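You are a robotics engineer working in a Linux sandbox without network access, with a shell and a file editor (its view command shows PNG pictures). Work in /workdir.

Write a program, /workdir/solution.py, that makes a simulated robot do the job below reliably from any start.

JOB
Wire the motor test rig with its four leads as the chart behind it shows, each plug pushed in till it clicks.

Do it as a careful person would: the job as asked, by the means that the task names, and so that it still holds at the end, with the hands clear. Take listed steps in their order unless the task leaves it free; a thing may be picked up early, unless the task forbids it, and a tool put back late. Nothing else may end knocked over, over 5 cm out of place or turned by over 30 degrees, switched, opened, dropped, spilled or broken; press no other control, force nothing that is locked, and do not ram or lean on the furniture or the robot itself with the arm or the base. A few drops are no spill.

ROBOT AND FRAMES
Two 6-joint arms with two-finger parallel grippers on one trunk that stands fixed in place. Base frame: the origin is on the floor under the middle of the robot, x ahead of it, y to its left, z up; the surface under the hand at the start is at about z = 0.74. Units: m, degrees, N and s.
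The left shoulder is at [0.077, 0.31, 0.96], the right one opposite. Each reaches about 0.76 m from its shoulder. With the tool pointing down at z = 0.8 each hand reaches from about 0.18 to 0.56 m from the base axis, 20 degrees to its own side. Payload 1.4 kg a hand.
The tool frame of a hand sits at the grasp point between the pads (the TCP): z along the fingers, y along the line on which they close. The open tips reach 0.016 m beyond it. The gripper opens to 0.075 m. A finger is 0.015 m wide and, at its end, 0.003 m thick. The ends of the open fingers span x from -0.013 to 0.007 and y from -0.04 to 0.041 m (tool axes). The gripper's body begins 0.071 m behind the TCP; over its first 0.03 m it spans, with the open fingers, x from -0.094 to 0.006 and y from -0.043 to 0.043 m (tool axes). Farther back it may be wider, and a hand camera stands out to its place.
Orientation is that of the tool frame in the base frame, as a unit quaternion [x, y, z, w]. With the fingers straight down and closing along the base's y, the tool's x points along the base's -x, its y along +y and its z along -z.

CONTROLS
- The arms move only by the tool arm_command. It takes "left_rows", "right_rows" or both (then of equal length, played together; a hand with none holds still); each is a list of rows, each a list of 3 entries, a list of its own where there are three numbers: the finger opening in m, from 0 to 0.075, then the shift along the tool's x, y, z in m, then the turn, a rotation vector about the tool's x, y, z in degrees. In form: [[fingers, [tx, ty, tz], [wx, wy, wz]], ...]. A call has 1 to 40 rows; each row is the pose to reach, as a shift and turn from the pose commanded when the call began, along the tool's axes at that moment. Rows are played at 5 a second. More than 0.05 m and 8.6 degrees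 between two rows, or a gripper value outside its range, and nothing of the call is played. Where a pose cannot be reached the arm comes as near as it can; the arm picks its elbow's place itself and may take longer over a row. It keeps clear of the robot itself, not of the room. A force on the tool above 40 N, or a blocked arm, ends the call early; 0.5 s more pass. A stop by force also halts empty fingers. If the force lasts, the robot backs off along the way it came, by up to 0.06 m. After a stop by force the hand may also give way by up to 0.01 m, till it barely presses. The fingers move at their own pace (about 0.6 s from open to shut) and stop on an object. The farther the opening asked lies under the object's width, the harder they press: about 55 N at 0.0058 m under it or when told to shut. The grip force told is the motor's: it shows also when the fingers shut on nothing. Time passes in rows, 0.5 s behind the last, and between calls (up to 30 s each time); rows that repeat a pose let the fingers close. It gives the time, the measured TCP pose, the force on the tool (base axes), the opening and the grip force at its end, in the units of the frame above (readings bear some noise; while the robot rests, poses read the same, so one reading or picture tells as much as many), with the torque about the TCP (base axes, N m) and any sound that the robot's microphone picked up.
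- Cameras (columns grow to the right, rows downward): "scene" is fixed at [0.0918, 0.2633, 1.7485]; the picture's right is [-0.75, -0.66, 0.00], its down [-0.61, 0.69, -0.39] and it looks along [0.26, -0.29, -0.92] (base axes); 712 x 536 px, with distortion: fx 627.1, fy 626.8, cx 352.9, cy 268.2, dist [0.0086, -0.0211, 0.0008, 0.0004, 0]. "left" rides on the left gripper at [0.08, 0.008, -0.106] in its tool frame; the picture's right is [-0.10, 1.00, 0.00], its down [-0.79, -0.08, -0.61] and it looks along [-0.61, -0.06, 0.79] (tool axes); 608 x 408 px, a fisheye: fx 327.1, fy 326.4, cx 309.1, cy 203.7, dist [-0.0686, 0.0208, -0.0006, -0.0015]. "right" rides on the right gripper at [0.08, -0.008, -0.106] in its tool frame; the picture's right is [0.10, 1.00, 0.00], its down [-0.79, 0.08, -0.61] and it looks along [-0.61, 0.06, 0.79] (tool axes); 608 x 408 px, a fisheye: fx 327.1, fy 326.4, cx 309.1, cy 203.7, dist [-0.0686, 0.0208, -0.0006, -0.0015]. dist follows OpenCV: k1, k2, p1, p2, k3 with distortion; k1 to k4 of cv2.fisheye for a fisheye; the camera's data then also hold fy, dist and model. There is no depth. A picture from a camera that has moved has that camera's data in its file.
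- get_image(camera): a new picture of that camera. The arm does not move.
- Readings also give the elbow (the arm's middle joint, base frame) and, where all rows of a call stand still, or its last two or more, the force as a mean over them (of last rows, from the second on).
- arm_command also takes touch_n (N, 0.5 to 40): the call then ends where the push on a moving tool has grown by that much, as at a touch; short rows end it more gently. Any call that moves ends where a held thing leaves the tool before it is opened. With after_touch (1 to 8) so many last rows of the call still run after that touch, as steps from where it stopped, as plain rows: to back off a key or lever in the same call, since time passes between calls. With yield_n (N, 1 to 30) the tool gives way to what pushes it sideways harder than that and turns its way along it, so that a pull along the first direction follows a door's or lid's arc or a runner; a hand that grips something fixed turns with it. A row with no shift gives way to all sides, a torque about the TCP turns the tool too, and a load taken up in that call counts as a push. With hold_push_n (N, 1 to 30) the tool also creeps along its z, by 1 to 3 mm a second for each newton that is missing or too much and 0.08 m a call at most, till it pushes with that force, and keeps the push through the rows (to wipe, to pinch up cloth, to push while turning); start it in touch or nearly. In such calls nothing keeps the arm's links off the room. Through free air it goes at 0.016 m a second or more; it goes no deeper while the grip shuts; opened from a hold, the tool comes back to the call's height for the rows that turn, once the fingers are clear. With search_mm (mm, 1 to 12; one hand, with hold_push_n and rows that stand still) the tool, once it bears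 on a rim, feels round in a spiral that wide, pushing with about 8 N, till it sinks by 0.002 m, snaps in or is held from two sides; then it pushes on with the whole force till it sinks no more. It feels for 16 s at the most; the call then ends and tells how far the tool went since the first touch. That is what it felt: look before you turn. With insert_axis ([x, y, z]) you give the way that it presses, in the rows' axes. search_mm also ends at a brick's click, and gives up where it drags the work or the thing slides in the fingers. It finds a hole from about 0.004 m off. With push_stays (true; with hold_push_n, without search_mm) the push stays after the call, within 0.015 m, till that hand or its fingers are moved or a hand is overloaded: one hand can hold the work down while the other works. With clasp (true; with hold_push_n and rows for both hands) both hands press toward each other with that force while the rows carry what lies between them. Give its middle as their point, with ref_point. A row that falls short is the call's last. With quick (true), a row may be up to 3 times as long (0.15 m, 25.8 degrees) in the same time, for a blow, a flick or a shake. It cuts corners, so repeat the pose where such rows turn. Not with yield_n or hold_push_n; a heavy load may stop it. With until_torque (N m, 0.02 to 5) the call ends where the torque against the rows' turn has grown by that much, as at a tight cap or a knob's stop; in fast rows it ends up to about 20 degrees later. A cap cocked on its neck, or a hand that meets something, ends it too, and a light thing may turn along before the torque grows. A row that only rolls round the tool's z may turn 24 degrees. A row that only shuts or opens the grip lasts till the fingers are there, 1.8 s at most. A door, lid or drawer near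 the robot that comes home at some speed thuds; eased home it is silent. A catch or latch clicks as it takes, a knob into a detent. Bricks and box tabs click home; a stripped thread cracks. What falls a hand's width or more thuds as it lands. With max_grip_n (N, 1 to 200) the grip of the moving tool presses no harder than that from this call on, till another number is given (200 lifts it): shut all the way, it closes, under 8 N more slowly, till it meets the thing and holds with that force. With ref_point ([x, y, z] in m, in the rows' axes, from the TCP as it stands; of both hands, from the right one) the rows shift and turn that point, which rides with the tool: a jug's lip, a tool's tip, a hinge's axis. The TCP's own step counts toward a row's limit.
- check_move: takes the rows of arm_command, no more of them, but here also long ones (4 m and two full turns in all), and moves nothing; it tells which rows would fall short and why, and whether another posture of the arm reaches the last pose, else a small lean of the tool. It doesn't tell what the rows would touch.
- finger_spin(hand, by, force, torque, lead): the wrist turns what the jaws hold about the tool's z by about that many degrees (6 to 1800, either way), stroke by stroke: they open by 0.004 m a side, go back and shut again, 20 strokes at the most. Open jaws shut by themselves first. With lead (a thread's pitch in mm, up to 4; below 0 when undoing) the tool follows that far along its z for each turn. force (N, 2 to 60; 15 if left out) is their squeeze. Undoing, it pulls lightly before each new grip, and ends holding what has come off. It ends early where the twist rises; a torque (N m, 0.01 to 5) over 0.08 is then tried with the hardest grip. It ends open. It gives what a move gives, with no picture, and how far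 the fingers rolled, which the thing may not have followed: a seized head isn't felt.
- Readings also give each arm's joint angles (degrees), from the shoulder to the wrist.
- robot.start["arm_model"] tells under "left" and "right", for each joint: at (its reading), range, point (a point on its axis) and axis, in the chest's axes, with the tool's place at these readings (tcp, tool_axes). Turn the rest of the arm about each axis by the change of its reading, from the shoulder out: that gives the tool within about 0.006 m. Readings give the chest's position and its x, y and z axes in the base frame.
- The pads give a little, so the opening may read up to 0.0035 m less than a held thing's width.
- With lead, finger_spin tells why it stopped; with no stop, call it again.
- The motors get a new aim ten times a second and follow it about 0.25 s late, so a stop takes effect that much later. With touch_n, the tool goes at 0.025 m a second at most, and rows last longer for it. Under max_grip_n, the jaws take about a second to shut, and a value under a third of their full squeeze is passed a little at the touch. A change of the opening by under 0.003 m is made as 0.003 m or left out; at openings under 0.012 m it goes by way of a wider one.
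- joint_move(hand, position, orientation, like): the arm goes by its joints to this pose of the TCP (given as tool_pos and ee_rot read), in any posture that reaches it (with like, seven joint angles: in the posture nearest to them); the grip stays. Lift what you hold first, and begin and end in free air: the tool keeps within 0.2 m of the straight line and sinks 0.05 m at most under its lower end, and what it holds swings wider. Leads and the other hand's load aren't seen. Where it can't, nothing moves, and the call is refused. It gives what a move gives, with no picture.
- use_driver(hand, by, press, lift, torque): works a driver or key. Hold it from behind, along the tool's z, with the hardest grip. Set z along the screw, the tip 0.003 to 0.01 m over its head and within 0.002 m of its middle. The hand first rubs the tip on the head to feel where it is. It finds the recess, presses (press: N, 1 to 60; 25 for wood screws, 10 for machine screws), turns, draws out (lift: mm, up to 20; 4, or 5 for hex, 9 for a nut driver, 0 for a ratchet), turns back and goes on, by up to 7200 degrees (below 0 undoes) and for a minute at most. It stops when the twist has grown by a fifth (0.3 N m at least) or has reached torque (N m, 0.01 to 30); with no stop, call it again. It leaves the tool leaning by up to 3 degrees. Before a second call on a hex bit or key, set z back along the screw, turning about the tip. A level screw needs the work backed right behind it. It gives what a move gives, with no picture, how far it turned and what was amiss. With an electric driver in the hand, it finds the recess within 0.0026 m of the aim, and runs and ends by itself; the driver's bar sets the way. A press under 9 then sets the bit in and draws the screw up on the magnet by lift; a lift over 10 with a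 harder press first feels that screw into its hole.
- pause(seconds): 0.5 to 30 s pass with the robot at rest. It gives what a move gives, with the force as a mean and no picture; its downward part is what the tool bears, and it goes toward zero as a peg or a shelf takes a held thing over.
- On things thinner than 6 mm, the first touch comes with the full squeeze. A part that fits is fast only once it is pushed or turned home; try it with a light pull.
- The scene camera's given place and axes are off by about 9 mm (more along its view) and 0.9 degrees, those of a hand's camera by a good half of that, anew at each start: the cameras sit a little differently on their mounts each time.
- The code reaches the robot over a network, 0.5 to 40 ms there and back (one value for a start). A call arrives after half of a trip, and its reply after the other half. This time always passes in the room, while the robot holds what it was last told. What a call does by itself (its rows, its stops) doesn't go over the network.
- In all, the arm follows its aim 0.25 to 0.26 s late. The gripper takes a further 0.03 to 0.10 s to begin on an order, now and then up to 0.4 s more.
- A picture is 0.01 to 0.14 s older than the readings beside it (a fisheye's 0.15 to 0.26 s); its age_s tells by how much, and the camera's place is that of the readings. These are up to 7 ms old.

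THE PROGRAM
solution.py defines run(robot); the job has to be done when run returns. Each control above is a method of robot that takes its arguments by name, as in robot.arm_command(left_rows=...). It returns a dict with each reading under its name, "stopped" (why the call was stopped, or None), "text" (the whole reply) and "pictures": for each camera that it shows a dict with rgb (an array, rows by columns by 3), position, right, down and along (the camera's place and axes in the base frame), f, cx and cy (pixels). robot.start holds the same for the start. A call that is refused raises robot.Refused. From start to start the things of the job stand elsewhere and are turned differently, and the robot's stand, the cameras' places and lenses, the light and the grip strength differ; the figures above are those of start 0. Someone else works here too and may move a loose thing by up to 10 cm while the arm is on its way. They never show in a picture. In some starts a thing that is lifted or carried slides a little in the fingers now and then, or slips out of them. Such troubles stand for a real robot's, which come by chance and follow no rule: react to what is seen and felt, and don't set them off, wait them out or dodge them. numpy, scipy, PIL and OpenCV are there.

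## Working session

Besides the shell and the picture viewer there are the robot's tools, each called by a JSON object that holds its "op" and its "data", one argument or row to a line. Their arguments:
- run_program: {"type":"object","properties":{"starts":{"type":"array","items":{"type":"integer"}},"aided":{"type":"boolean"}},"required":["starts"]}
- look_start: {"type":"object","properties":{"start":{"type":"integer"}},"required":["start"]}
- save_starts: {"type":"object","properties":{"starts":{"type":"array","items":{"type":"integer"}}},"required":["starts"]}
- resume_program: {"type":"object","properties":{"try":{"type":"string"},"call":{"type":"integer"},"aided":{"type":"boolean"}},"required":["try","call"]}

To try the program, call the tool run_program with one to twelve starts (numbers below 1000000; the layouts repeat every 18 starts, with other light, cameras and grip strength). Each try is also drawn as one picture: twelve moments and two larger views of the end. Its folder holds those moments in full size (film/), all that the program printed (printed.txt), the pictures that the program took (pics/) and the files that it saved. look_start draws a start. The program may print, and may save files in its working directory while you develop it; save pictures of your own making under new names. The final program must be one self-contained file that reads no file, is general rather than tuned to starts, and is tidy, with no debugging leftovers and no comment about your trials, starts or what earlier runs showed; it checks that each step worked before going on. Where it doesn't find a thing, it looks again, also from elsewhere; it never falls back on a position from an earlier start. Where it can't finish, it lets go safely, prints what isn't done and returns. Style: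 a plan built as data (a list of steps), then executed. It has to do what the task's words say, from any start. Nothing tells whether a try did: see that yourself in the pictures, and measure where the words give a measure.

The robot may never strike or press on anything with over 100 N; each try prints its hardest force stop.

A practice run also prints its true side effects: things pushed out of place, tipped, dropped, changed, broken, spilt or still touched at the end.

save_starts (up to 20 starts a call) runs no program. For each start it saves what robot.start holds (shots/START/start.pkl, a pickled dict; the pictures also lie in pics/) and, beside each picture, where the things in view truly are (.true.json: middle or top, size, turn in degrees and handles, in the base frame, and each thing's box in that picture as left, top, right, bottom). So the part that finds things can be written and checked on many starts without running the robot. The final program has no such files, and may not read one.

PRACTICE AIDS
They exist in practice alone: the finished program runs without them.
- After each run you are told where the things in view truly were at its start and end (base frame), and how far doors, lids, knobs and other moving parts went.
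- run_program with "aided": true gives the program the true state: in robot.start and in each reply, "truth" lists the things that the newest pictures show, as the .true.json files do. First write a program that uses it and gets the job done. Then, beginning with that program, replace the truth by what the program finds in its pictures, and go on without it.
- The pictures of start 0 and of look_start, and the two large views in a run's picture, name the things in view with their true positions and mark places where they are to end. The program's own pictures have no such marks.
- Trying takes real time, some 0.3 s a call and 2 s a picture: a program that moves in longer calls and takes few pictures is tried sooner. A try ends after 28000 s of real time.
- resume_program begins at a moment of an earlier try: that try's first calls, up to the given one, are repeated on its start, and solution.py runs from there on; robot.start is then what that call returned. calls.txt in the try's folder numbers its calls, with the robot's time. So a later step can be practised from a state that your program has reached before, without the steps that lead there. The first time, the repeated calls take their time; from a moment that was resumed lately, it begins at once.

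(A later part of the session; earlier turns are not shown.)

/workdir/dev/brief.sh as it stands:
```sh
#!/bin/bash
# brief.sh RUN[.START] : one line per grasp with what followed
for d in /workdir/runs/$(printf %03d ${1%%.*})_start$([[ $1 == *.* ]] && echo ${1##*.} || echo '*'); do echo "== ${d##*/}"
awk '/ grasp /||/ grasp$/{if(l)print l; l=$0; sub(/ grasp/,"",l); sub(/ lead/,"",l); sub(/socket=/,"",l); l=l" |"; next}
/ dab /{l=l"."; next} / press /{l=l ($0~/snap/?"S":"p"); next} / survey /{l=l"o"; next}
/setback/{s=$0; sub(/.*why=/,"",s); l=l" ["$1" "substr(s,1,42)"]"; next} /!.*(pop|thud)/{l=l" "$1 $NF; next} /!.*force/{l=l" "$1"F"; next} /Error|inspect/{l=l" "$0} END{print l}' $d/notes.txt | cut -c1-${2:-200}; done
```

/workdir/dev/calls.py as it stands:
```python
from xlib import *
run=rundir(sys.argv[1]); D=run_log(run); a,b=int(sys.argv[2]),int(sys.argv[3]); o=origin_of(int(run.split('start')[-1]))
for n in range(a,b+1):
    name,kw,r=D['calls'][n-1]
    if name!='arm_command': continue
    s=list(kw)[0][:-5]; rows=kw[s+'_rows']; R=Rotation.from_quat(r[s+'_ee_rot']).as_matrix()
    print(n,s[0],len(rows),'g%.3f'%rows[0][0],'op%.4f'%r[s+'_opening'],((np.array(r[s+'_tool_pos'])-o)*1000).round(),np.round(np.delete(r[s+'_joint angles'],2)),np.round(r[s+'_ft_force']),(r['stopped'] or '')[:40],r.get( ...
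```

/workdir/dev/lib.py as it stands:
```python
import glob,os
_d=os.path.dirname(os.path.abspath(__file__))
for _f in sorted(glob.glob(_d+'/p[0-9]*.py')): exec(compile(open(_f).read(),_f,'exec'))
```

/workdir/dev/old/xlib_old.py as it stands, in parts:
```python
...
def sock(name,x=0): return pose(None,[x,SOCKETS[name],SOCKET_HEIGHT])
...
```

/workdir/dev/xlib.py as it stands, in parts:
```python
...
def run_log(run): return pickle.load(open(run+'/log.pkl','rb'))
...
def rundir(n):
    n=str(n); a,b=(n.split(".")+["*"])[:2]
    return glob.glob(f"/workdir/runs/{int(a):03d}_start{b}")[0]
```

{"op": "run_program", "data": {
  "starts": [3,6,5,11],
  "aided": true
}}

```text
start 3: the program ran to its end; ended at 523 s after 287 calls; force stops 0; side effects: none; picture: runs/022_start3/film.png
truly, at the start (base frame, m): red lead middle [0.359, 0.077, 0.746]; red lead plug middle [0.432, 0.157, 0.745], turned -59.0 degrees; red lead plug middle [0.463, 0.108, 0.746], turned -58.0 degrees; red lead middle [0.363, -0.074, 0.743]; red lead plug middle [0.471, -0.078, 0.745], turned -107.0 degrees; red lead plug middle [0.454, -0.133, 0.745], turned -107.0 degrees; blue lead middle [0.361, 0.041, 0.743]; blue lead plug middle [0.473, 0.052, 0.746], turned -97.0 degrees; blue lead plug middle [0.46, -0.003, 0.746], turned -98.0 degrees; black lead middle [0.374, 0.216, 0.743]; black lead plug middle [0.467, 0.271, 0.745], turned -75.0 degrees; black lead plug middle [0.482, 0.215, 0.745], turned -75.0 degrees; orange motor arm middle [0.35, -0.323, 0.771], turned -88.0 degrees; arm board middle [0.447, -0.325, 0.748], turned -90.0 degrees; blue motor arm middle [0.415, -0.323, 0.771], turned -89.0 degrees; spare anticlockwise propeller middle [0.08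, 0.543, 0.606], turned 0.0 degrees
truly, at the end (base frame, m): red lead middle [0.426, 0.22, 0.768]; red lead plug middle [0.527, 0.285, 0.782], turned -90.0 degrees; red lead plug middle [0.526, 0.152, 0.782], turned -93.0 degrees; red lead middle [0.425, 0.047, 0.77]; red lead plug middle [0.527, 0.101, 0.782], turned -90.0 degrees; red lead plug middle [0.527, -0.004, 0.782], turned -90.0 degrees; blue lead middle [0.429, 0.13, 0.769]; blue lead plug middle [0.529, 0.21, 0.782], turned -90.0 degrees; blue lead plug middle [0.529, 0.046, 0.782], turned -90.0 degrees; black lead middle [0.424, -0.09, 0.769]; black lead plug middle [0.527, -0.054, 0.782], turned -91.0 degrees; black lead plug middle [0.527, -0.13, 0.782], turned -90.0 degrees; orange motor arm middle [0.35, -0.323, 0.771], turned -88.0 degrees; blue motor arm middle [0.415, -0.323, 0.771], turned -89.0 degrees; orange motor arm middle [0.479, -0.323, 0.771], turned -91.0 degrees; arm board middle [0.447, -0.325, 0.748], turned -90.0 degrees
seen in:8 calls 287 t 522 cpu 28 setbacks 0 dabs 20 snaps 8

start 6: the program ran to its end; ended at 530 s after 302 calls; force stops 0; side effects: none; picture: runs/022_start6/film.png
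truly, at the start (base frame, m): red lead middle [0.317, 0.033, 0.743]; red lead plug middle [0.421, 0.064, 0.745], turned -89.0 degrees; red lead plug middle [0.422, 0.006, 0.745], turned -89.0 degrees; red lead middle [0.315, -0.234, 0.743]; red lead plug middle [0.422, -0.217, 0.745], turned -96.0 degrees; red lead plug middle [0.416, -0.275, 0.745], turned -96.0 degrees; blue lead middle [0.292, -0.096, 0.743]; blue lead plug middle [0.402, -0.08, 0.746], turned -97.0 degrees; blue lead plug middle [0.395, -0.138, 0.746], turned -97.0 degrees; black lead middle [0.296, 0.121, 0.743]; black lead plug middle [0.383, 0.187, 0.745], turned -69.0 degrees; black lead plug middle [0.404, 0.133, 0.745], turned -68.0 degrees; arm board middle [0.397, -0.425, 0.748], turned -90.0 degrees; orange motor arm middle [0.3, -0.423, 0.771], turned -88.0 degrees; blue motor arm middle [0.365, -0.423, 0.771], turned -89.0 degrees; orange motor arm middle [0.429, -0.423, 0.771], turned -91.0 degrees
truly, at the end (base frame, m): red lead middle [0.376, 0.119, 0.77]; red lead plug middle [0.477, 0.185, 0.782], turned -89.0 degrees; red lead plug middle [0.476, 0.052, 0.782], turned -93.0 degrees; red lead middle [0.375, -0.052, 0.771]; red lead plug middle [0.477, 0.001, 0.782], turned -90.0 degrees; red lead plug middle [0.477, -0.104, 0.782], turned -90.0 degrees; blue lead middle [0.379, 0.03, 0.77]; blue lead plug middle [0.479, 0.11, 0.782], turned -90.0 degrees; blue lead plug middle [0.479, -0.054, 0.782], turned -90.0 degrees; black lead middle [0.373, -0.191, 0.767]; black lead plug middle [0.477, -0.154, 0.782], turned -90.0 degrees; black lead plug middle [0.474, -0.23, 0.781], turned -90.0 degrees; orange motor arm middle [0.3, -0.423, 0.771], turned -88.0 degrees; blue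 motor arm middle [0.365, -0.423, 0.771], turned -89.0 degrees; orange motor arm middle [0.429, -0.423, 0.771], turned -91.0 degrees; arm board middle [0.397, -0.425, 0.748], turned -90.0 degrees
seen in:7 calls 302 t 530 cpu 25 setbacks 0 dabs 23 snaps 8

start 5: the program ran to its end; ended at 720 s after 394 calls; force stops 0; side effects: none; picture: runs/022_start5/film.png
truly, at the start (base frame, m): red lead middle [0.292, -0.01, 0.745]; red lead plug middle [0.374, 0.062, 0.745], turned -64.0 degrees; red lead plug middle [0.398, 0.009, 0.746], turned -63.0 degrees; red lead middle [0.321, -0.177, 0.743]; red lead plug middle [0.426, -0.153, 0.745], turned -93.0 degrees; red lead plug middle [0.423, -0.211, 0.745], turned -93.0 degrees; blue lead middle [0.294, -0.075, 0.743]; blue lead plug middle [0.402, -0.051, 0.746], turned -93.0 degrees; blue lead plug middle [0.399, -0.109, 0.746], turned -93.0 degrees; black lead middle [0.311, 0.2, 0.743]; black lead plug middle [0.418, 0.212, 0.745], turned -99.0 degrees; black lead plug middle [0.409, 0.155, 0.745], turned -99.0 degrees; arm board middle [0.397, -0.425, 0.748], turned -90.0 degrees; orange motor arm middle [0.3, -0.423, 0.771], turned -88.0 degrees; blue motor arm middle [0.365, -0.423, 0.771], turned -89.0 degrees; orange motor arm middle [0.429, -0.423, 0.771], turned -91.0 degrees
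truly, at the end (base frame, m): red lead middle [0.377, 0.118, 0.769]; red lead plug middle [0.477, 0.185, 0.782], turned -90.0 degrees; red lead plug middle [0.477, 0.051, 0.782], turned -90.0 degrees; red lead middle [0.375, -0.045, 0.767]; red lead plug middle [0.477, 0.001, 0.781], turned -90.0 degrees; red lead plug middle [0.477, -0.104, 0.782], turned -90.0 degrees; blue lead middle [0.394, -0.006, 0.776]; blue lead plug middle [0.479, 0.11, 0.782], turned -89.0 degrees; blue lead plug middle [0.479, -0.054, 0.782], turned -90.0 degrees; black lead middle [0.374, -0.193, 0.768]; black lead plug middle [0.477, -0.154, 0.782], turned -91.0 degrees; black lead plug middle [0.477, -0.23, 0.782], turned -90.0 degrees; orange motor arm middle [0.3, -0.423, 0.771], turned -88.0 degrees; blue motor arm middle [0.365, -0.423, 0.771], turned -89.0 degrees; orange motor arm middle [0.429, -0.423, 0.771], turned -91.0 degrees; arm board middle [0.397, -0.425, 0.748], turned -90.0 degrees
seen in:8 calls 394 t 720 cpu 44 setbacks 2 dabs 17 snaps 9

start 11: the program ran to its end; ended at 543 s after 298 calls; force stops 0; side effects: none; picture: runs/022_start11/film.png
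truly, at the start (base frame, m): red lead middle [0.308, 0.076, 0.743]; red lead plug middle [0.418, 0.061, 0.745], turned -119.0 degrees; red lead plug middle [0.39, 0.01, 0.745], turned -119.0 degrees; red lead middle [0.299, -0.231, 0.743]; red lead plug middle [0.407, -0.237, 0.745], turned -109.0 degrees; red lead plug middle [0.389, -0.292, 0.745], turned -109.0 degrees; blue lead middle [0.292, -0.078, 0.743]; blue lead plug middle [0.395, -0.037, 0.746], turned -83.0 degrees; blue lead plug middle [0.402, -0.094, 0.746], turned -83.0 degrees; black lead middle [0.24, 0.156, 0.743]; black lead plug middle [0.347, 0.175, 0.745], turned -96.0 degrees; black lead plug middle [0.341, 0.117, 0.745], turned -96.0 degrees; arm board middle [0.397, -0.425, 0.748], turned -90.0 degrees; orange motor arm middle [0.3, -0.423, 0.771], turned -88.0 degrees; blue motor arm middle [0.365, -0.423, 0.771], turned -89.0 degrees; orange motor arm middle [0.429, -0.423, 0.771], turned -91.0 degrees
truly, at the end (base frame, m): red lead middle [0.377, 0.113, 0.769]; red lead plug middle [0.477, 0.185, 0.782], turned -89.0 degrees; red lead plug middle [0.477, 0.051, 0.782], turned -90.0 degrees; red lead middle [0.381, -0.081, 0.783]; red lead plug middle [0.476, -0.001, 0.782], turned -85.0 degrees; red lead plug middle [0.477, -0.104, 0.782], turned -89.0 degrees; blue lead middle [0.393, -0.006, 0.782]; blue lead plug middle [0.478, 0.11, 0.782], turned -90.0 degrees; blue lead plug middle [0.479, -0.054, 0.782], turned -90.0 degrees; black lead middle [0.385, -0.172, 0.778]; black lead plug middle [0.477, -0.23, 0.782], turned -91.0 degrees; black lead plug middle [0.477, -0.155, 0.782], turned -88.0 degrees; orange motor arm middle [0.3, -0.423, 0.771], turned -88.0 degrees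; blue motor arm middle [0.365, -0.423, 0.771], turned -89.0 degrees; orange motor arm middle [0.429, -0.423, 0.771], turned -91.0 degrees; arm board middle [0.397, -0.425, 0.748], turned -90.0 degrees
Setback: the right arm was stopped
seen in:8 calls 298 t 543 cpu 33 setbacks 1 dabs 15 snaps 8
```

```bash
cd /workdir/dev; ./brief.sh 22 200 | head -70
```

```text
== 022_start11
oo
8 motor right at(-135,140,-5) H38/-24 op41 as0 enNone c0.55 STAND IN | [18 the right arm was stopped]o
26 motor right at(-126,139,-5) H38/-24 op41 as0 enNone c0.52 DRIVER MOTOR |.ppSo
62 supply left at(-82,47,-42) H38/-24 op34 as0 enNone c0.22 SUPPLY OUT |..ppSo
90 supply left at(-17,87,-26) H38/-24 op41 as0 enNone c0.13 METER IN |.pSo
113 signal left at(-85,-11,9) H38/-24 op32 as0 enNone c0.08 THROTTLE OUT |..pSo
141 signal right at(-51,-75,-48) H32/-23 op32 as0 enNone c0.13 DRIVER SIGNAL |..pSo
169 power right at(-68,-217,-19) H38/-24 op41 as0 enNone c0.25 METER OUT |....pSo
197 power left at(-140,-187,-76) H38/-24 op41 as0 en-44 c0.27 DRIVER POWER |.ppSoooo 245 inspect gaps= of 7
245 motor right at(-84,42,51) H38/-24 op41 as0 en-20 c0.32 STAND IN |..ppSooooo 297 inspect gaps= of 8
== 022_start3
oooo
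14 motor left at(-46,142,14) H44/-24 op41 as0 enNone c0.75 STAND IN |..pSo
42 motor right at(-144,-74,69) H38/-24 op41 as0 enNone c0.13 DRIVER MOTOR |.ppSo
69 supply left at(-96,87,33) H38/-24 op41 as0 enNone c0.14 SUPPLY OUT |..pppSo
99 supply left at(-66,72,-46) H38/-24 op41 as0 en-40 c0.26 METER IN |..pSo
132 signal left at(-56,-26,-8) H38/-24 op32 as0 enNone c0.10 THROTTLE OUT |...pSo
162 signal left at(-76,-66,-50) H38/-24 op32 as0 en-32 c0.11 DRIVER SIGNAL |..pSo
193 power left at(-55,-157,-17) H44/-24 op41 as0 en-20 c0.29 METER OUT |.ppSo
229 power right at(-81,-182,-59) H38/-24 op41 as0 en-16 c0.13 DRIVER POWER |....p...pppSoooo 286 inspect gaps= of 8
== 022_start5
oo
8 motor right at(-67,176,-9) H44/-24 op41 as0 enNone c0.46 STAND IN |..ppSo
38 motor right at(-104,-64,47) H32/-23 op41 as0 en0 c1.71 DRIVER MOTOR |.ppSo
68 supply left at(-103,92,26) H38/-24 op41 as0 enNone c0.14 SUPPLY OUT |..ppSo
96 supply left at(-68,71,-46) H32/-23 op41 as0 en0 c0.19 METER IN |.pSo
121 signal left at(-77,-28,-1) H38/-24 op32 as0 enNone c0.08 THROTTLE OUT |..ppppSo
155 signal left at(-89,-66,-57) H38/-24 op32 as0 en-44 c0.13 DRIVER SIGNAL |..pSo
187 power right at(-49,-130,-3) H38/-24 op41 as0 en44 c0.14 METER OUT | !200pop [203 something keeps the fingers from getting d]oooo 215 inspect gaps=MOTOR:inf of 6
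215 power right at(-50,-164,-15) H32/-23 op41 as0 enNone c0.63 METER OUT | [229 the plug doesn't sit well in the fingers]o
237 power right at(-36,-130,15) H25/-44 op28 as0 enNone c1.73 to(-74,35,35) METER OUT |o
258 power left at(-60,30,24) H38/-24 op41 as0 enNone c1.43 METER OUT |..ppSo
288 power right at(-18,6,9) H25/-44 op16 as0 en0 c1.78 to(-98,-145,-56) DRIVER POWER |o
310 power right at(-54,-74,-37) H38/-24 op41 as0 en-4 c0.28 DRIVER POWER |...pSoooo 354 inspect gaps= of 7
354 motor right at(-21,-264,-54) H32/-23 op35 as-4 enNone c2.29 DRIVER MOTOR |..ppSoooo 393 inspect gaps= of 8
== 022_start6
oo
8 motor right at(-74,161,22) H38/-24 op41 as0 enNone c0.15 STAND IN |..pppppppp....pSo
63 motor right at(-150,-65,65) H32/-23 op41 as0 enNone c0.48 DRIVER MOTOR |.pSo
88 supply left at(-56,88,3) H38/-24 op41 as0 enNone c0.23 SUPPLY OUT |..ppSo
116 supply left at(-62,75,-45) H38/-24 op41 as0 en-44 c0.27 METER IN |.ppSo
147 signal left at(-74,-60,0) H38/-24 op32 as0 enNone c0.10 THROTTLE OUT |....pSo
180 signal right at(-98,-61,-58) H32/-23 op32 as0 en0 c0.20 DRIVER SIGNAL |.ppppSo
213 power right at(-53,-193,-4) H38/-24 op41 as0 en24 c0.23 METER OUT |....pSo
251 power left at(-92,-183,-66) H38/-24 op41 as0 en-20 c0.22 DRIVER POWER |....ppSoooo 301 inspect gaps= of 8
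```

```bash
cd /workdir/dev; sed -n '/^8 grasp/,/^63 grasp/p' ../runs/022_start6/notes.txt | grep -v lying | cut -c1-150; python - <<'E'
from xlib import *
D=run_log(rundir('22.6')); last=None
for n,(name,kw,r) in enumerate(D['calls'],1):
    for t in r.get('truth') or []:
        if 'black lead plug' in t['name'] and t['centre'][1]<-0.21 and n>50:
            c=tuple(np.round(t['centre'],4))+(t['yaw'],)
            if c!=last: print(n,np.array(c)); last=c
E
```

```text
8 grasp motor lead right at(-74,161,22) H38/-24 op41 as0 enNone c0.15 socket=STAND IN
18 grip opening=0.0198
22 held m14 share=0.808 hidden=0 moved[-1.1  0.8  0.1] [-0.2 -0.2  0.2] T[ 0.2  0.1 -1.1] -1 88
24 dry at[-0.   0.   0.1] [-6.4 -0.3  1.3]
26 dab at[-0.1 -0.   0.1] [ 0.5  0.7 -1.2] offset[0. 0.] miss[ 0.7 -1.2] m13 T[ 0.5 -0.4 -1.5] -1 90
28 dab at[-0.1 -0.1  0.1] [0.6 0.6 0.4] offset[0. 0.] miss[0.6 0.5] m13 T[ 0.6  0.6 -0.9] -1 90
30 press force=[15, 0, 0] heard= [-0.3  0.  -0.1] [-7.7 -1.   0.3] m14 T[ 0.3  0.  -0.9] -1 90
   !31 stopped in row 10 (right hand): the arm was blocked; the commanded pose is now the measured one 
32 press force=[24, 2, 0] heard= [-0.2 -0.3 -0.1] [-4.3 -0.9  0.4] m14 T[ 0.7  0.1 -0.9] -1 90
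   !33 stopped in row 9 (right hand): the arm was blocked; the commanded pose is now the measured one 
34 press force=[27, 4, 0] heard= [ 0.1 -0.   0.1] [-4.1 -1.   0.4] m14 T[-0.1 -0.1 -0.9] -1 90
   !35 stopped in row 10 (right hand): the arm was blocked; the commanded pose is now the measured one 
36 press force=[30, 6, 0] heard= [ 0.1 -0.2  0.2] [-4.  -1.   0.5] m14 T[-0.  -0.1 -0.9] -1 90
   !37 stopped in row 9 (right hand): the arm was blocked; the commanded pose is now the measured one 
38 press force=[30, 8, 0] heard= [-0.1 -0.1  0.2] [-3.8 -0.8  0.6] m14 T[ 0.2  0.1 -0.7] -1 89
   !39 stopped in row 9 (right hand): the arm was blocked; the commanded pose is now the measured one 
40 press force=[32, 8, -1] heard= [ 0.1 -0.1  0.3] [-3.8 -1.1  0.7] m14 T[ 0.2 -0.1 -0.6] -1 89
   !41 stopped in row 9 (right hand): the arm was blocked; the commanded pose is now the measured one 
42 press force=[32, 8, -1] heard= [-0.1  0.4  0.3] [-3.4 -1.   0.9] m14 T[-0.4 -0.  -1.3] -1 88
44 press force=[-12, 0, 0] heard= [-0.1  0.4  0.3] [-3.4 -0.9  1.1] m14 T[-0.4  0.  -1.1] -1 88
46 held m15 share=0.863 hidden=0.0111 moved[-1.4  2.4 -0.1] [-0.1 -0.1 -0.3] T[ 0.4  0.1 -0.9] -0 90
48 dab at[-0.2 -0.4 -0.3] [ 7.  -0.8  0.9] offset[0. 0.] miss[-0.8  0.9] m14 T[ 1.   0.3 -1.5] -0 89
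50 dab at[-0.3 -0.4 -0.2] [ 6.9 -0.8  1. ] offset[0. 0.] miss[-0.9  1.1] m14 T[ 0.9  0.2 -1.3] -0 88
52 dab at[-0.4 -0.2 -0.2] [ 6.5 -0.8  1.1] offset[0. 0.] miss[-0.9  1.1] m14 T[ 0.5  0.2 -1.3] -0 88
54 dab at[-0.2 -0.3 -0.5] [ 6.2 -0.8  1.1] offset[0. 0.] miss[-0.9  1.1] m14 T[ 0.2  0.3 -1.3] -1 88
56 press force=[15, 0, 0] heard= [-0.4  0.8  0. ] [-3.7 -0.9  1. ] m14 T[ 0.3  0.1 -1.1] 0 88
   !57  snap
58 press force=[24, 2, -1] heard=snap [-0.2  0.4 -0. ] [ 0.5 -0.7  0.4] m14 T[ 0.5  0.3 -0.8] -0 89
63 survey m13 mot(-150,-65,65) pow(-53,-196,-8) sup(-54,90,4) sig(-75,-60,0) sig(-84,-115,-8) sup(-53,31,8) pow(-60,-254,-11)
63 grasp motor lead right at(-150,-65,65) H32/-23 op41 as0 enNone c0.48 socket=DRIVER MOTOR
51 [  0.473  -0.23    0.783 -90.   ]
57 [  0.477  -0.23    0.782 -90.   ]
218 [  0.477  -0.231   0.782 -87.   ]
219 [  0.476  -0.231   0.782 -86.   ]
223 [  0.476  -0.232   0.783 -84.   ]
224 [  0.475  -0.234   0.781 -79.   ]
226 [  0.475  -0.234   0.782 -77.   ]
227 [  0.475  -0.234   0.78  -77.   ]
230 [  0.475  -0.234   0.78  -78.   ]
232 [  0.474  -0.23    0.781 -91.   ]
234 [  0.474  -0.23    0.781 -90.   ]
256 [  0.474  -0.23    0.781 -89.   ]
261 [  0.474  -0.23    0.781 -90.   ]
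```

```bash
cd /workdir/dev; sed -n '1,/^26 grasp/p' ../runs/022_start11/notes.txt | cut -c1-230; python calls.py 22.11 9 24; python - <<'E'
from xlib import *
D=run_log(rundir('22.11'))
for n,(name,kw,r) in enumerate(D['calls'][:30],1):
    X={k[:60]:str(v)[:170] for k,v in r.items() if 'reach' in k}
    if X: print(n,X)
E
```

```text
5 survey m14 sup(-70,-218,-19) sup(-88,-273,-19) sig(-78,-69,8) sig(-85,-11,9) pow(-89,28,-28) pow(-61,79,-27)
8 survey m15 mot(-130,198,-4) mot(-135,140,-5) sup(-70,-218,-19) sup(-88,-273,-19) sig(-78,-68,9) sig(-85,-11,5) pow(-88,27,-29) pow(-61,79,-29)
8 grasp motor lead right at(-135,140,-5) H38/-24 op41 as0 enNone c0.55 socket=STAND IN
11 lying m13 moved[ 0.3 -2.5 -0.5] [-0.3  0.1 -0. ] tool[-0.4  3.1  0.5] [ 1.  -4.3 69.7] T[ 0.5  0.2 -1.1] 0 90 sh0.97
14 lying m6 moved[0.  0.4 0. ] [-0.5 -0.   0.6] tool[-0.1 -0.3 -0.2] [ 1.2 -1.7 13.6] T[ 0.   0.2 -0.5] 0 90 sh0.95
16 lying m4 moved[-0.2  0.3  0.1] [-0.2  0.   0.3] tool[-0.5 -0.2 -0.3] [-0.2 -2.2 -0.1] T[-0.2  0.2 -0.1] 0 90 sh0.95
17 grip opening=0.0198
18 setback why=the right arm was stopped
26 survey m9 mot(-119,202,-3) mot(-126,139,-5) sig(-78,-68,10) sig(-84,-12,4) sup(-88,24,-29) sup(-90,53,-50)
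26 grasp motor lead right at(-126,139,-5) H38/-24 op41 as0 enNone c0.52 socket=DRIVER MOTOR
9 l 17 g0.004 op0.0043 [-223.  472.  251.] [-30.   7.  95.  81.  91. -28.] [-6. -4. -3.]  
10 r 27 g0.041 op0.0416 [-157.  136.   85.] [ 63.  47.  75.  44. 122.  64.] [1. 1. 3.]  
12 r 7 g0.041 op0.0416 [-157.  139.   32.] [ 64.  52.  80.  33. 125.  66.] [1. 1. 4.]  
13 r 3 g0.041 op0.0416 [-157.  139.   29.] [ 64.  53.  80.  33. 125.  66.] [-2. -9.  2.]  
15 r 6 g0.041 op0.0413 [-159.  138.   15.] [ 64.  54.  80.  32. 125.  66.] [ 0. -2.  3.]  
17 r 4 g0.000 op0.0198 [-158.  141.   15.] [ 64.  54.  80.  31. 125.  66.] [ 0. -3.  4.]  
18 r 9 g0.000 op0.0198 [-169.  142.   21.] [ 65.  53.  81.  32. 126.  67.] [ 3.  5. -3.]  
19 r 4 g0.034 op0.0337 [-169.  140.   20.] [ 65.  53.  81.  33. 126.  68.] [ 0.  1. -0.]  
20 r 5 g0.034 op0.0337 [-170.  145.   46.] [ 66.  50.  81.  35. 126.  69.] [ 2.  2. -3.]  
21 r 4 g0.034 op0.0337 [-171.  143.   46.] [ 66.  50.  81.  35. 126.  69.] [ 2.  0. -3.]  
22 r 5 g0.034 op0.0337 [-171.  143.   46.] [ 66.  50.  81.  35. 126.  69.] [ 1.  1. -3.]  
23 r 26 g0.034 op0.0337 [-222. -424.  248.] [-32.   5.  97.  78.  87. -31.] [-5.  3. -4.]  
18 {'right hand out of reach, approached as far as the arm can': "row 3 (row 3: the arm would meet the robot's body; short by 0.005 m and 0.0 degrees)"}
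20 {'right hand out of reach, approached as far as the arm can': "row 2 (row 2: the arm would meet the robot's body; short by 0.014 m and 0.0 degrees)"}
22 {'right hand out of reach, approached as far as the arm can': "row 1 (row 1: the arm would meet the robot's body; short by 0.028 m and 2.0 degrees)"}
```

```bash
cd /workdir/dev; cat > t18.py <<'E'
# pushes: commanded shift per row, and where they were blocked
from xlib import *
for rr in sys.argv[1:]:
  D=run_log(rundir(rr))
  for e in D['log']:
    if e['tag']=='press':
        name,kw,r=D['calls'][e['n']-2]; rows=list(kw.values())[0]; s=list(kw)[0][:-5]
        sh=[round(np.linalg.norm(x[1])*1000) for x in rows]; an=max(np.linalg.norm(x[2]) for x in rows)
        y=e['place'][1,3]; sock=min(SOCKETS,key=lambda k:abs(SOCKETS[k]-y))
        if '15' not in e['force'][:4]: print(rr,e['n'],s[0],sock[-7:],e['force'],e['heard'],f"x{e['place'][0,3]*1000:.1f} max{max(sh)} rot{an:.0f} n{len(rows)}",(r['stopped'] or '')[8:17],np.round(r[s+'_ft_force']))
E
python t18.py 22.6 22.3 22.5 22.11
```

```text
22.6 32 r TAND IN [24, 2, 0]  x-4.3 max210 rot40 n17 in row 10 [-0. -0. -1.]
22.6 34 r TAND IN [27, 4, 0]  x-4.1 max241 rot46 n18 in row 9  [ 3.  1. -4.]
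22.6 36 r TAND IN [30, 6, 0]  x-4.0 max270 rot52 n19 in row 10 [ 4.  0. -5.]
22.6 38 r TAND IN [30, 8, 0]  x-3.8 max272 rot52 n19 in row 9  [ 7.  2. -8.]
22.6 40 r TAND IN [32, 8, -1]  x-3.8 max286 rot56 n19 in row 9  [ 2.  1. -6.]
22.6 42 r TAND IN [32, 8, -1]  x-3.4 max282 rot55 n19 in row 9  [  7.   2. -10.]
22.6 44 r TAND IN [-12, 0, 0]  x-3.4 max101 rot19 n11  [ 4. -1. -2.]
22.6 58 r TAND IN [24, 2, -1] snap x0.5 max198 rot38 n17  [-11.   0.   5.]
22.6 82 r R MOTOR [24, 0, 1] snap x0.2 max208 rot41 n17 in row 9  [ 1.  1. -1.]
22.6 109 l PLY OUT [24, 0, 0]  x-3.9 max201 rot39 n17  [-10.   1.   5.]
22.6 111 l PLY OUT [27, 0, 0] snap x-0.2 max225 rot44 n18 in row 10 [ 0. -0. -1.]
22.6 140 l ETER IN [24, 0, 0]  x-3.8 max178 rot36 n17  [-6.  2.  3.]
22.6 142 l ETER IN [27, 1, 0] snap x-0.4 max200 rot40 n18  [-5.  3.  1.]
22.6 175 l TLE OUT [24, 0, 1] snap x1.6 max191 rot37 n17  [-5.  1.  2.]
22.6 202 r  SIGNAL [24, 0, -2]  x-2.6 max179 rot35 n17  [-8. -4.  0.]
22.6 204 r  SIGNAL [27, 0, -3]  x-2.3 max188 rot39 n18  [-10.  -5.   3.]
22.6 206 r  SIGNAL [30, -1, -4]  x-1.7 max204 rot43 n19 in row 10 [-1.  0. -0.]
22.6 208 r  SIGNAL [30, -1, -5] snap x3.0 max198 rot42 n19 in row 11 [-1.  0.  0.]
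22.6 247 r TER OUT [24, 2, -1] snap x-5.1 max161 rot33 n13  [-6. -1.  4.]
22.6 284 l R POWER [24, -1, -3]  x-4.8 max143 rot28 n13  [-7.  5.  3.]
22.6 286 l R POWER [27, -2, -5] snap x-0.7 max147 rot30 n14  [-7.  7.  1.]
22.3 37 l TAND IN [24, 1, -1] snap x0.6 max159 rot30 n13  [-6.  4.  3.]
22.3 62 r R MOTOR [24, 0, 0]  x-1.4 max187 rot37 n17  [-10.  -5.   2.]
22.3 64 r R MOTOR [27, 0, 1] snap x0.8 max214 rot42 n18  [-9. -4.  3.]
22.3 90 l PLY OUT [24, 0, -1]  x-5.0 max203 rot39 n17  [-5.  1.  2.]
22.3 92 l PLY OUT [27, 1, -1]  x-4.0 max223 rot43 n18 in row 9  [ 1. -0.  1.]
22.3 94 l PLY OUT [30, 1, -2] snap x-0.2 max242 rot47 n19 in row 10 [ 1. -2. -0.]
22.3 128 l ETER IN [24, 0, 0] snap x-2.3 max201 rot39 n17  [-7.  2.  1.]
22.3 157 l TLE OUT [24, 0, 1] snap x0.7 max211 rot40 n17  [-6.  0.  3.]
22.3 188 l  SIGNAL [24, 0, 0] snap x0.7 max182 rot36 n17  [-7.  3.  1.]
22.3 222 l TER OUT [24, -1, 1]  x-3.9 max188 rot37 n17  [-8.  3.  3.]
22.3 224 l TER OUT [27, -2, 1] snap x0.0 max216 rot42 n18  [-10.   4.   2.]
22.3 269 r R POWER [24, 0, 0]  x-4.7 max165 rot33 n13  [-8. -4.  5.]
22.3 271 r R POWER [27, 0, 0]  x-4.6 max183 rot37 n18  [-6. -2.  6.]
22.3 273 r R POWER [30, 1, 0] snap x0.2 max206 rot42 n19  [-6. -2.  3.]
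22.5 31 r TAND IN [24, 1, 1]  x-2.4 max202 rot39 n17  [-10.  -2.   6.]
22.5 33 r TAND IN [27, 2, 1] snap x1.3 max230 rot44 n18 in row 10 [ 1.  1. -2.]
22.5 60 r R MOTOR [24, -1, -1]  x-5.6 max199 rot39 n17  [-6. -1.  2.]
22.5 62 r R MOTOR [27, -1, -1] snap x-1.6 max218 rot43 n18 in row 10 [ 1.  2. -0.]
22.5 89 l PLY OUT [24, 0, -1]  x-4.3 max196 rot38 n17  [-9.  1.  3.]
22.5 91 l PLY OUT [27, 0, -1] snap x-0.6 max216 rot43 n18 in row 10 [0. 1. 0.]
22.5 117 l ETER IN [24, 0, -1] snap x-0.2 max183 rot37 n17  [-9.  6.  1.]
22.5 144 l TLE OUT [24, 0, -5]  x-6.2 max158 rot31 n13  [-8.  2.  2.]
22.5 146 l TLE OUT [27, 1, -8]  x-6.1 max154 rot32 n14  [-10.   3.   1.]
22.5 148 l TLE OUT [30, 1, -8]  x-5.4 max177 rot37 n19  [-9.  2.  3.]
22.5 150 l TLE OUT [30, 2, -8] snap x0.9 max176 rot37 n19  [-6.  2.  0.]
22.5 182 l  SIGNAL [24, 0, 0] snap x0.9 max171 rot34 n17  [-9.  8.  0.]
22.5 282 l TER OUT [24, 0, 0]  x-4.5 max174 rot35 n17  [-8.  4.  0.]
22.5 284 l TER OUT [27, -1, -1] snap x-0.3 max195 rot40 n18  [-7.  4. -1.]
22.5 341 r R POWER [24, 0, 0] snap x0.4 max173 rot35 n17  [-6. -3.  1.]
22.5 378 r R MOTOR [24, -2, 0]  x-3.4 max133 rot29 n13  [-8. -4.  4.]
22.5 380 r R MOTOR [27, -4, 1] snap x0.8 max144 rot33 n14  [-3. -2.  2.]
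22.11 54 r R MOTOR [24, 0, 1]  x-3.0 max203 rot39 n17  [-7. -1.  1.]
22.11 56 r R MOTOR [27, 1, 1] snap x1.0 max233 rot46 n18 in row 10 [ 1.  1. -1.]
22.11 83 l PLY OUT [24, -1, -1]  x-4.1 max194 rot38 n17  [-7.  0.  1.]
22.11 85 l PLY OUT [27, -1, -2] snap x0.3 max214 rot42 n18 in row 10 [-1. -1.  0.]
22.11 109 l ETER IN [24, 0, 0] snap x-0.8 max180 rot36 n17  [-6.  2.  2.]
22.11 136 l TLE OUT [24, 0, 1] snap x0.8 max193 rot38 n17  [-8.  4.  0.]
22.11 165 r  SIGNAL [24, 0, 0] snap x0.7 max187 rot37 n17  [-7. -4. -1.]
22.11 193 r TER OUT [24, 1, 0] snap x-0.8 max173 rot35 n17  [-6. -6. -0.]
22.11 229 l R POWER [24, -1, 0]  x-2.7 max182 rot34 n17  [-8.  6.  3.]
22.11 231 l R POWER [27, -1, 1] snap x1.3 max204 rot39 n18  [-8.  6.  2.]
22.11 278 r TAND IN [24, 1, 0]  x-4.8 max206 rot39 n17  [-6. -0.  1.]
22.11 280 r TAND IN [27, 3, 0] snap x-0.6 max232 rot45 n18 in row 10 [ 3.  1. -2.]
```

```bash
cd /workdir/dev; wc -l p[0-9]*.py; cat lib.py; cat stub.py; cat p0_head.py; cat p5_kin.py p5_zconsts.py
```

```text
  184 p0_head.py
   35 p1_rigdata.py
  130 p2_rig.py
  144 p3_solids.py
  217 p4_plugs.py
   45 p5_kin.py
   10 p5_zconsts.py
  275 p6_arm.py
  129 p7_table.py
  181 p8_grasps.py
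  370 p9_job.py
 1720 total
import glob,os
_d=os.path.dirname(os.path.abspath(__file__))
for _f in sorted(glob.glob(_d+'/p[0-9]*.py')): exec(compile(open(_f).read(),_f,'exec'))
import sys; sys.path.insert(0,'/workdir/dev')
import xlib
def run(robot): xlib.harness(robot)
import re
from dataclasses import dataclass, replace
from functools import lru_cache
from itertools import product

import cv2
import numpy as np
from scipy.linalg import block_diag
from scipy.optimize import linear_sum_assignment
from scipy.sparse import csr_matrix
from scipy.sparse.csgraph import dijkstra
from scipy.spatial import ConvexHull
from scipy.spatial.transform import Rotation


# ---------------------------------------------------------------- poses

def pose(rotation=None, position=(0, 0, 0)):
    out = np.eye(4)
    if rotation is not None:
        out[:3, :3] = rotation
    out[:3, 3] = position
    return out


def turn(axes, degrees):
    return Rotation.from_euler(axes, degrees, degrees=True).as_matrix()


def shifted(a, x=0.0, y=0.0, z=0.0):
    return pose(a[:3, :3], a[:3, 3] + (x, y, z))


def hand_pose(position, pitch, heading=0.0):
    """The tool with its fingers down, leaning forward by `pitch` and then turned left by `heading`."""
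    return pose(turn("yz", (180 - pitch, heading)), position)


def heading_of(a):
    return np.degrees(np.arctan2(a[1, 0], a[0, 0]))


def inverse(a):
    return pose(a[:3, :3].T, -a[:3, :3].T @ a[:3, 3])


def apply(a, points):
    return np.asarray(points, float) @ a[:3, :3].T + a[:3, 3]


def rotation_of(vector):
    return cv2.Rodrigues(np.asarray(vector, float))[0]


def nudged(a, step):
    """The pose turned about its own origin by step[:3] and shifted by step[3:], in outer axes."""
    return pose(rotation_of(step[:3]) @ a[:3, :3], a[:3, 3] + step[3:])


def difference(a, b):
    """The step that nudges b into a."""
    return np.r_[Rotation.from_matrix(a[:3, :3] @ b[:3, :3].T).as_rotvec(), a[:3, 3] - b[:3, 3]]


def distance(a, b):
    return np.linalg.norm(a[:3, 3] - b[:3, 3])


def spread(degrees, metres):
    """The covariance of a step that is in doubt by so much."""
    return np.diag(np.r_[np.radians(degrees) * np.ones(3), metres * np.ones(3)] ** 2)


def unit(vectors):
    return vectors / (np.linalg.norm(vectors, axis=-1, keepdims=True) + 1e-12)


# ---------------------------------------------------------------- fitting

def fit(misfit, start, cover, tolerance, rounds=6):
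    """Robust Gauss-Newton. `misfit` gives rows of errors; the unknowns lie round zero with covariance `cover`."""
    basis = np.linalg.cholesky(cover)
    values = np.linalg.solve(basis, start)
    for _ in range(rounds):
        errors = misfit(basis @ values)
        weight = 1 / np.sqrt(1 + (errors ** 2).sum(-1, keepdims=True) / tolerance ** 2)
        slopes = np.array([((misfit(basis @ values + 1e-3 * probe) - errors) * weight).ravel() / 1e-3
                           for probe in basis.T])
        normal = slopes @ slopes.T + np.eye(len(values))
        values -= np.linalg.solve(normal, slopes @ (errors * weight).ravel() + values)
    return basis @ values, basis @ np.linalg.inv(normal) @ basis.T


def search(costs, cover, pull, tries=1500, rounds=70):
    """Differential evolution round zero for the step of least cost; `pull` is the cost of one standard deviation."""
    rng, basis = np.random.default_rng(0), np.linalg.cholesky(cover)

    def total(steps):
        return costs(steps @ basis.T) + pull * (steps ** 2).sum(1)

    steps = 1.2 * rng.normal(size=(tries, len(cover)))
    cost = total(steps)
    best = np.argsort(cost)[:60]
    steps, cost = steps[best], cost[best]
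    for _ in range(rounds):
        a, b = rng.integers(len(steps), size=(2, len(steps)))
        leaders = steps[np.argsort(cost)[rng.integers(10, size=len(steps))]]
        trials = steps + 0.5 * (leaders - steps) + 0.7 * (steps[a] - steps[b])
        trial_cost = total(trials)
        better = trial_cost < cost
        steps[better], cost[better] = trials[better], trial_cost[better]
    return basis @ steps[cost.argmin()], cost.min()


# ---------------------------------------------------------------- pictures

class View:
    """One picture. `pose` is the camera's place in the rig frame, once that is known."""

    def __init__(self, picture):
        self.rgb = np.ascontiguousarray(picture["rgb"]).astype(np.float32)
        self.grey = self.rgb.mean(axis=2)
        self.height, self.width = self.grey.shape
        self.fisheye = picture.get("model") == "fisheye"
        self.focal = np.array([picture["f"], picture.get("fy", picture["f"])])
        self.centre = np.array([picture["cx"], picture["cy"]])
        self.dist = np.array(picture["dist"], float)
        self.reported = pose(np.array([picture["right"], picture["down"], picture["along"]], float).T,
                             picture["position"])
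        self.pose, self.marks = None, []
        self.free = np.ones(self.grey.shape, bool)
        if self.fisheye:
            v, u = np.mgrid[:self.height, :self.width]
            self.free = np.hypot(u - self.centre[0], v - self.centre[1]) < 1.0 * self.focal[0]

    def pixels(self, local):
        """Pixels of points given in the camera's own axes."""
        k, flat = self.dist, local[..., :2]
        if self.fisheye:
            radius = np.hypot(flat[..., 0], flat[..., 1]) + 1e-12
            angle = np.minimum(np.arctan2(radius, local[..., 2]), 1.5)
            a2 = angle * angle
            scale = angle * (1 + a2 * (k[0] + a2 * (k[1] + a2 * (k[2] + a2 * k[3])))) / radius
        else:
            depth = np.maximum(local[..., 2], 1e-3)
            r2 = np.minimum((flat ** 2).sum(-1) / depth ** 2, 1.0)
            scale = (1 + r2 * (k[0] + r2 * k[1])) / depth
        return flat * scale[..., None] * self.focal + self.centre

    def project(self, points, camera=None):
        camera = self.pose if camera is None else camera
        return self.pixels((np.asarray(points, float) - camera[:3, 3]) @ camera[:3, :3])

    def rays(self, pixels):
        """Unit directions of pixels in the camera's own axes."""
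        matrix = np.array([[self.focal[0], 0, self.centre[0]], [0, self.focal[1], self.centre[1]], [0, 0, 1]])
        undistort = cv2.fisheye.undistortPoints if self.fisheye else cv2.undistortPoints
        flat = undistort(np.asarray(pixels, float).reshape(-1, 1, 2), matrix, self.dist).reshape(-1, 2)
        rays = np.c_[flat, np.ones(len(flat))]
        return rays / np.linalg.norm(rays, axis=1, keepdims=True)

    def on_level(self, pixels, level):
        """Where the pixels' rays meet the level plane at this height."""
        rays = self.rays(pixels) @ self.pose[:3, :3].T
        return self.pose[:3, 3] + rays * ((level - self.pose[2, 3]) / np.minimum(rays[:, 2], -1e-3))[:, None]

    def shows(self, pixels):
        """Which pixels lie in the picture and are not covered by the hand."""
        u, v = np.rint(pixels[..., 0]).astype(int), np.rint(pixels[..., 1]).astype(int)
        inside = (u >= 1) & (u < self.width - 1) & (v >= 1) & (v < self.height - 1)
        return inside & self.free[np.clip(v, 0, self.height - 1), np.clip(u, 0, self.width - 1)]


def sample(image, pixels):
    """The image's values at a two-dimensional array of pixels."""
    return cv2.remap(image, pixels.astype(np.float32), None, cv2.INTER_LINEAR, borderMode=cv2.BORDER_REPLICATE)


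def tones(rgb):
    """Red over green, blue over green and brightness, as logarithms: light and colour cast only shift them."""
    log = np.log(np.asarray(rgb, np.float32) + 12)
    return np.stack([log[..., 0] - log[..., 1], log[..., 2] - log[..., 1], log.mean(axis=-1)], axis=-1)


# ---------------------------------------------------------------- the arms

class Chain:
    """An arm's kinematics over its six joints, in the base frame; angles in degrees."""

    def __init__(self, model, chest):
        self.moving = [i for i, axis in enumerate(model["axis"]) if np.linalg.norm(axis) > 0.5]
        self.rest = np.array(model["at"])[self.moving]
        self.limits = np.array(model["range"])[self.moving]
        self.points = apply(chest, model["point"])[self.moving]
        axes = np.array(model["axis"])[self.moving] @ chest[:3, :3].T
        self.axes = axes / np.linalg.norm(axes, axis=1, keepdims=True)
        tool_axes = Rotation.from_matrix(np.array(model["tool_axes"]).T).as_matrix()
        self.tool = chest @ pose(tool_axes, model["tcp"])

    def forward(self, angles):
        """The tool's pose, and how it turns and shifts with each joint (per degree)."""
        frame, axes, points = np.eye(4), [], []
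        for point, axis, angle in zip(self.points, self.axes, np.radians(angles - self.rest)):
            axes.append(frame[:3, :3] @ axis)
            points.append(apply(frame, point))
            rotation = rotation_of(axis * angle)
            frame = frame @ pose(rotation, point - rotation @ point)
        tool = frame @ self.tool
        return tool, np.radians(np.c_[axes, np.cross(axes, tool[:3, 3] - points)].T)

    def solve(self, goal, start, margins=0.0):
        """Joint angles within their ranges that reach the goal, or else its place rather than its turn; and whether they do."""
        low, high = self.limits[:, 0] + margins, self.limits[:, 1] - margins
        angles, weight = np.clip(start, low, high), np.array([0.04, 0.04, 0.04, 1, 1, 1])
        for _ in range(40):
            tool, slopes = self.forward(angles)
            error, free = difference(goal, tool), np.ones(6, bool)
            if np.abs(error).max() < 3e-5:
                return angles, True
            for _ in range(3):
                weighted = slopes * weight[:, None] * free
                step = np.linalg.solve(weighted.T @ weighted + 1e-10 * np.eye(6), weighted.T @ (error * weight))
                free &= np.where(step > 0, angles < high, angles > low)
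            if np.abs(step * free).max() < 1e-4:
                break
            angles = np.clip(angles + step / max(1, np.abs(step).max() / 15), low, high)
        return angles, False


# Where the rig is first looked for, and how far off joints (degrees), rig and camera mount (radians, metres) may be.
BENCH = np.array([0.50, -0.02, 0.74])
DOUBTS = np.r_[1.5, 1.5, 1.5, 2.0, 2.0, 2.0, np.radians([0.3, 0.3, 1.5]), 0.03, 0.05, 0.004,
               np.radians([0.35, 0.35, 0.35]), 0.005, 0.005, 0.005]
STIFFNESS = np.radians([80, 80, 80, 10, 10, 10])  # N m a degree
EASY_POSTURE = np.array([-20.0, 35, 100, 30, 90, 0])
# How near to its ends a joint may go at all, and how near before that is awkward.
JOINT_STOPS, JOINT_MARGINS = np.array([2, 2, 12, 1.5, 2, 1.5]), np.array([4, 4, 16, 3, 4, 3])
```

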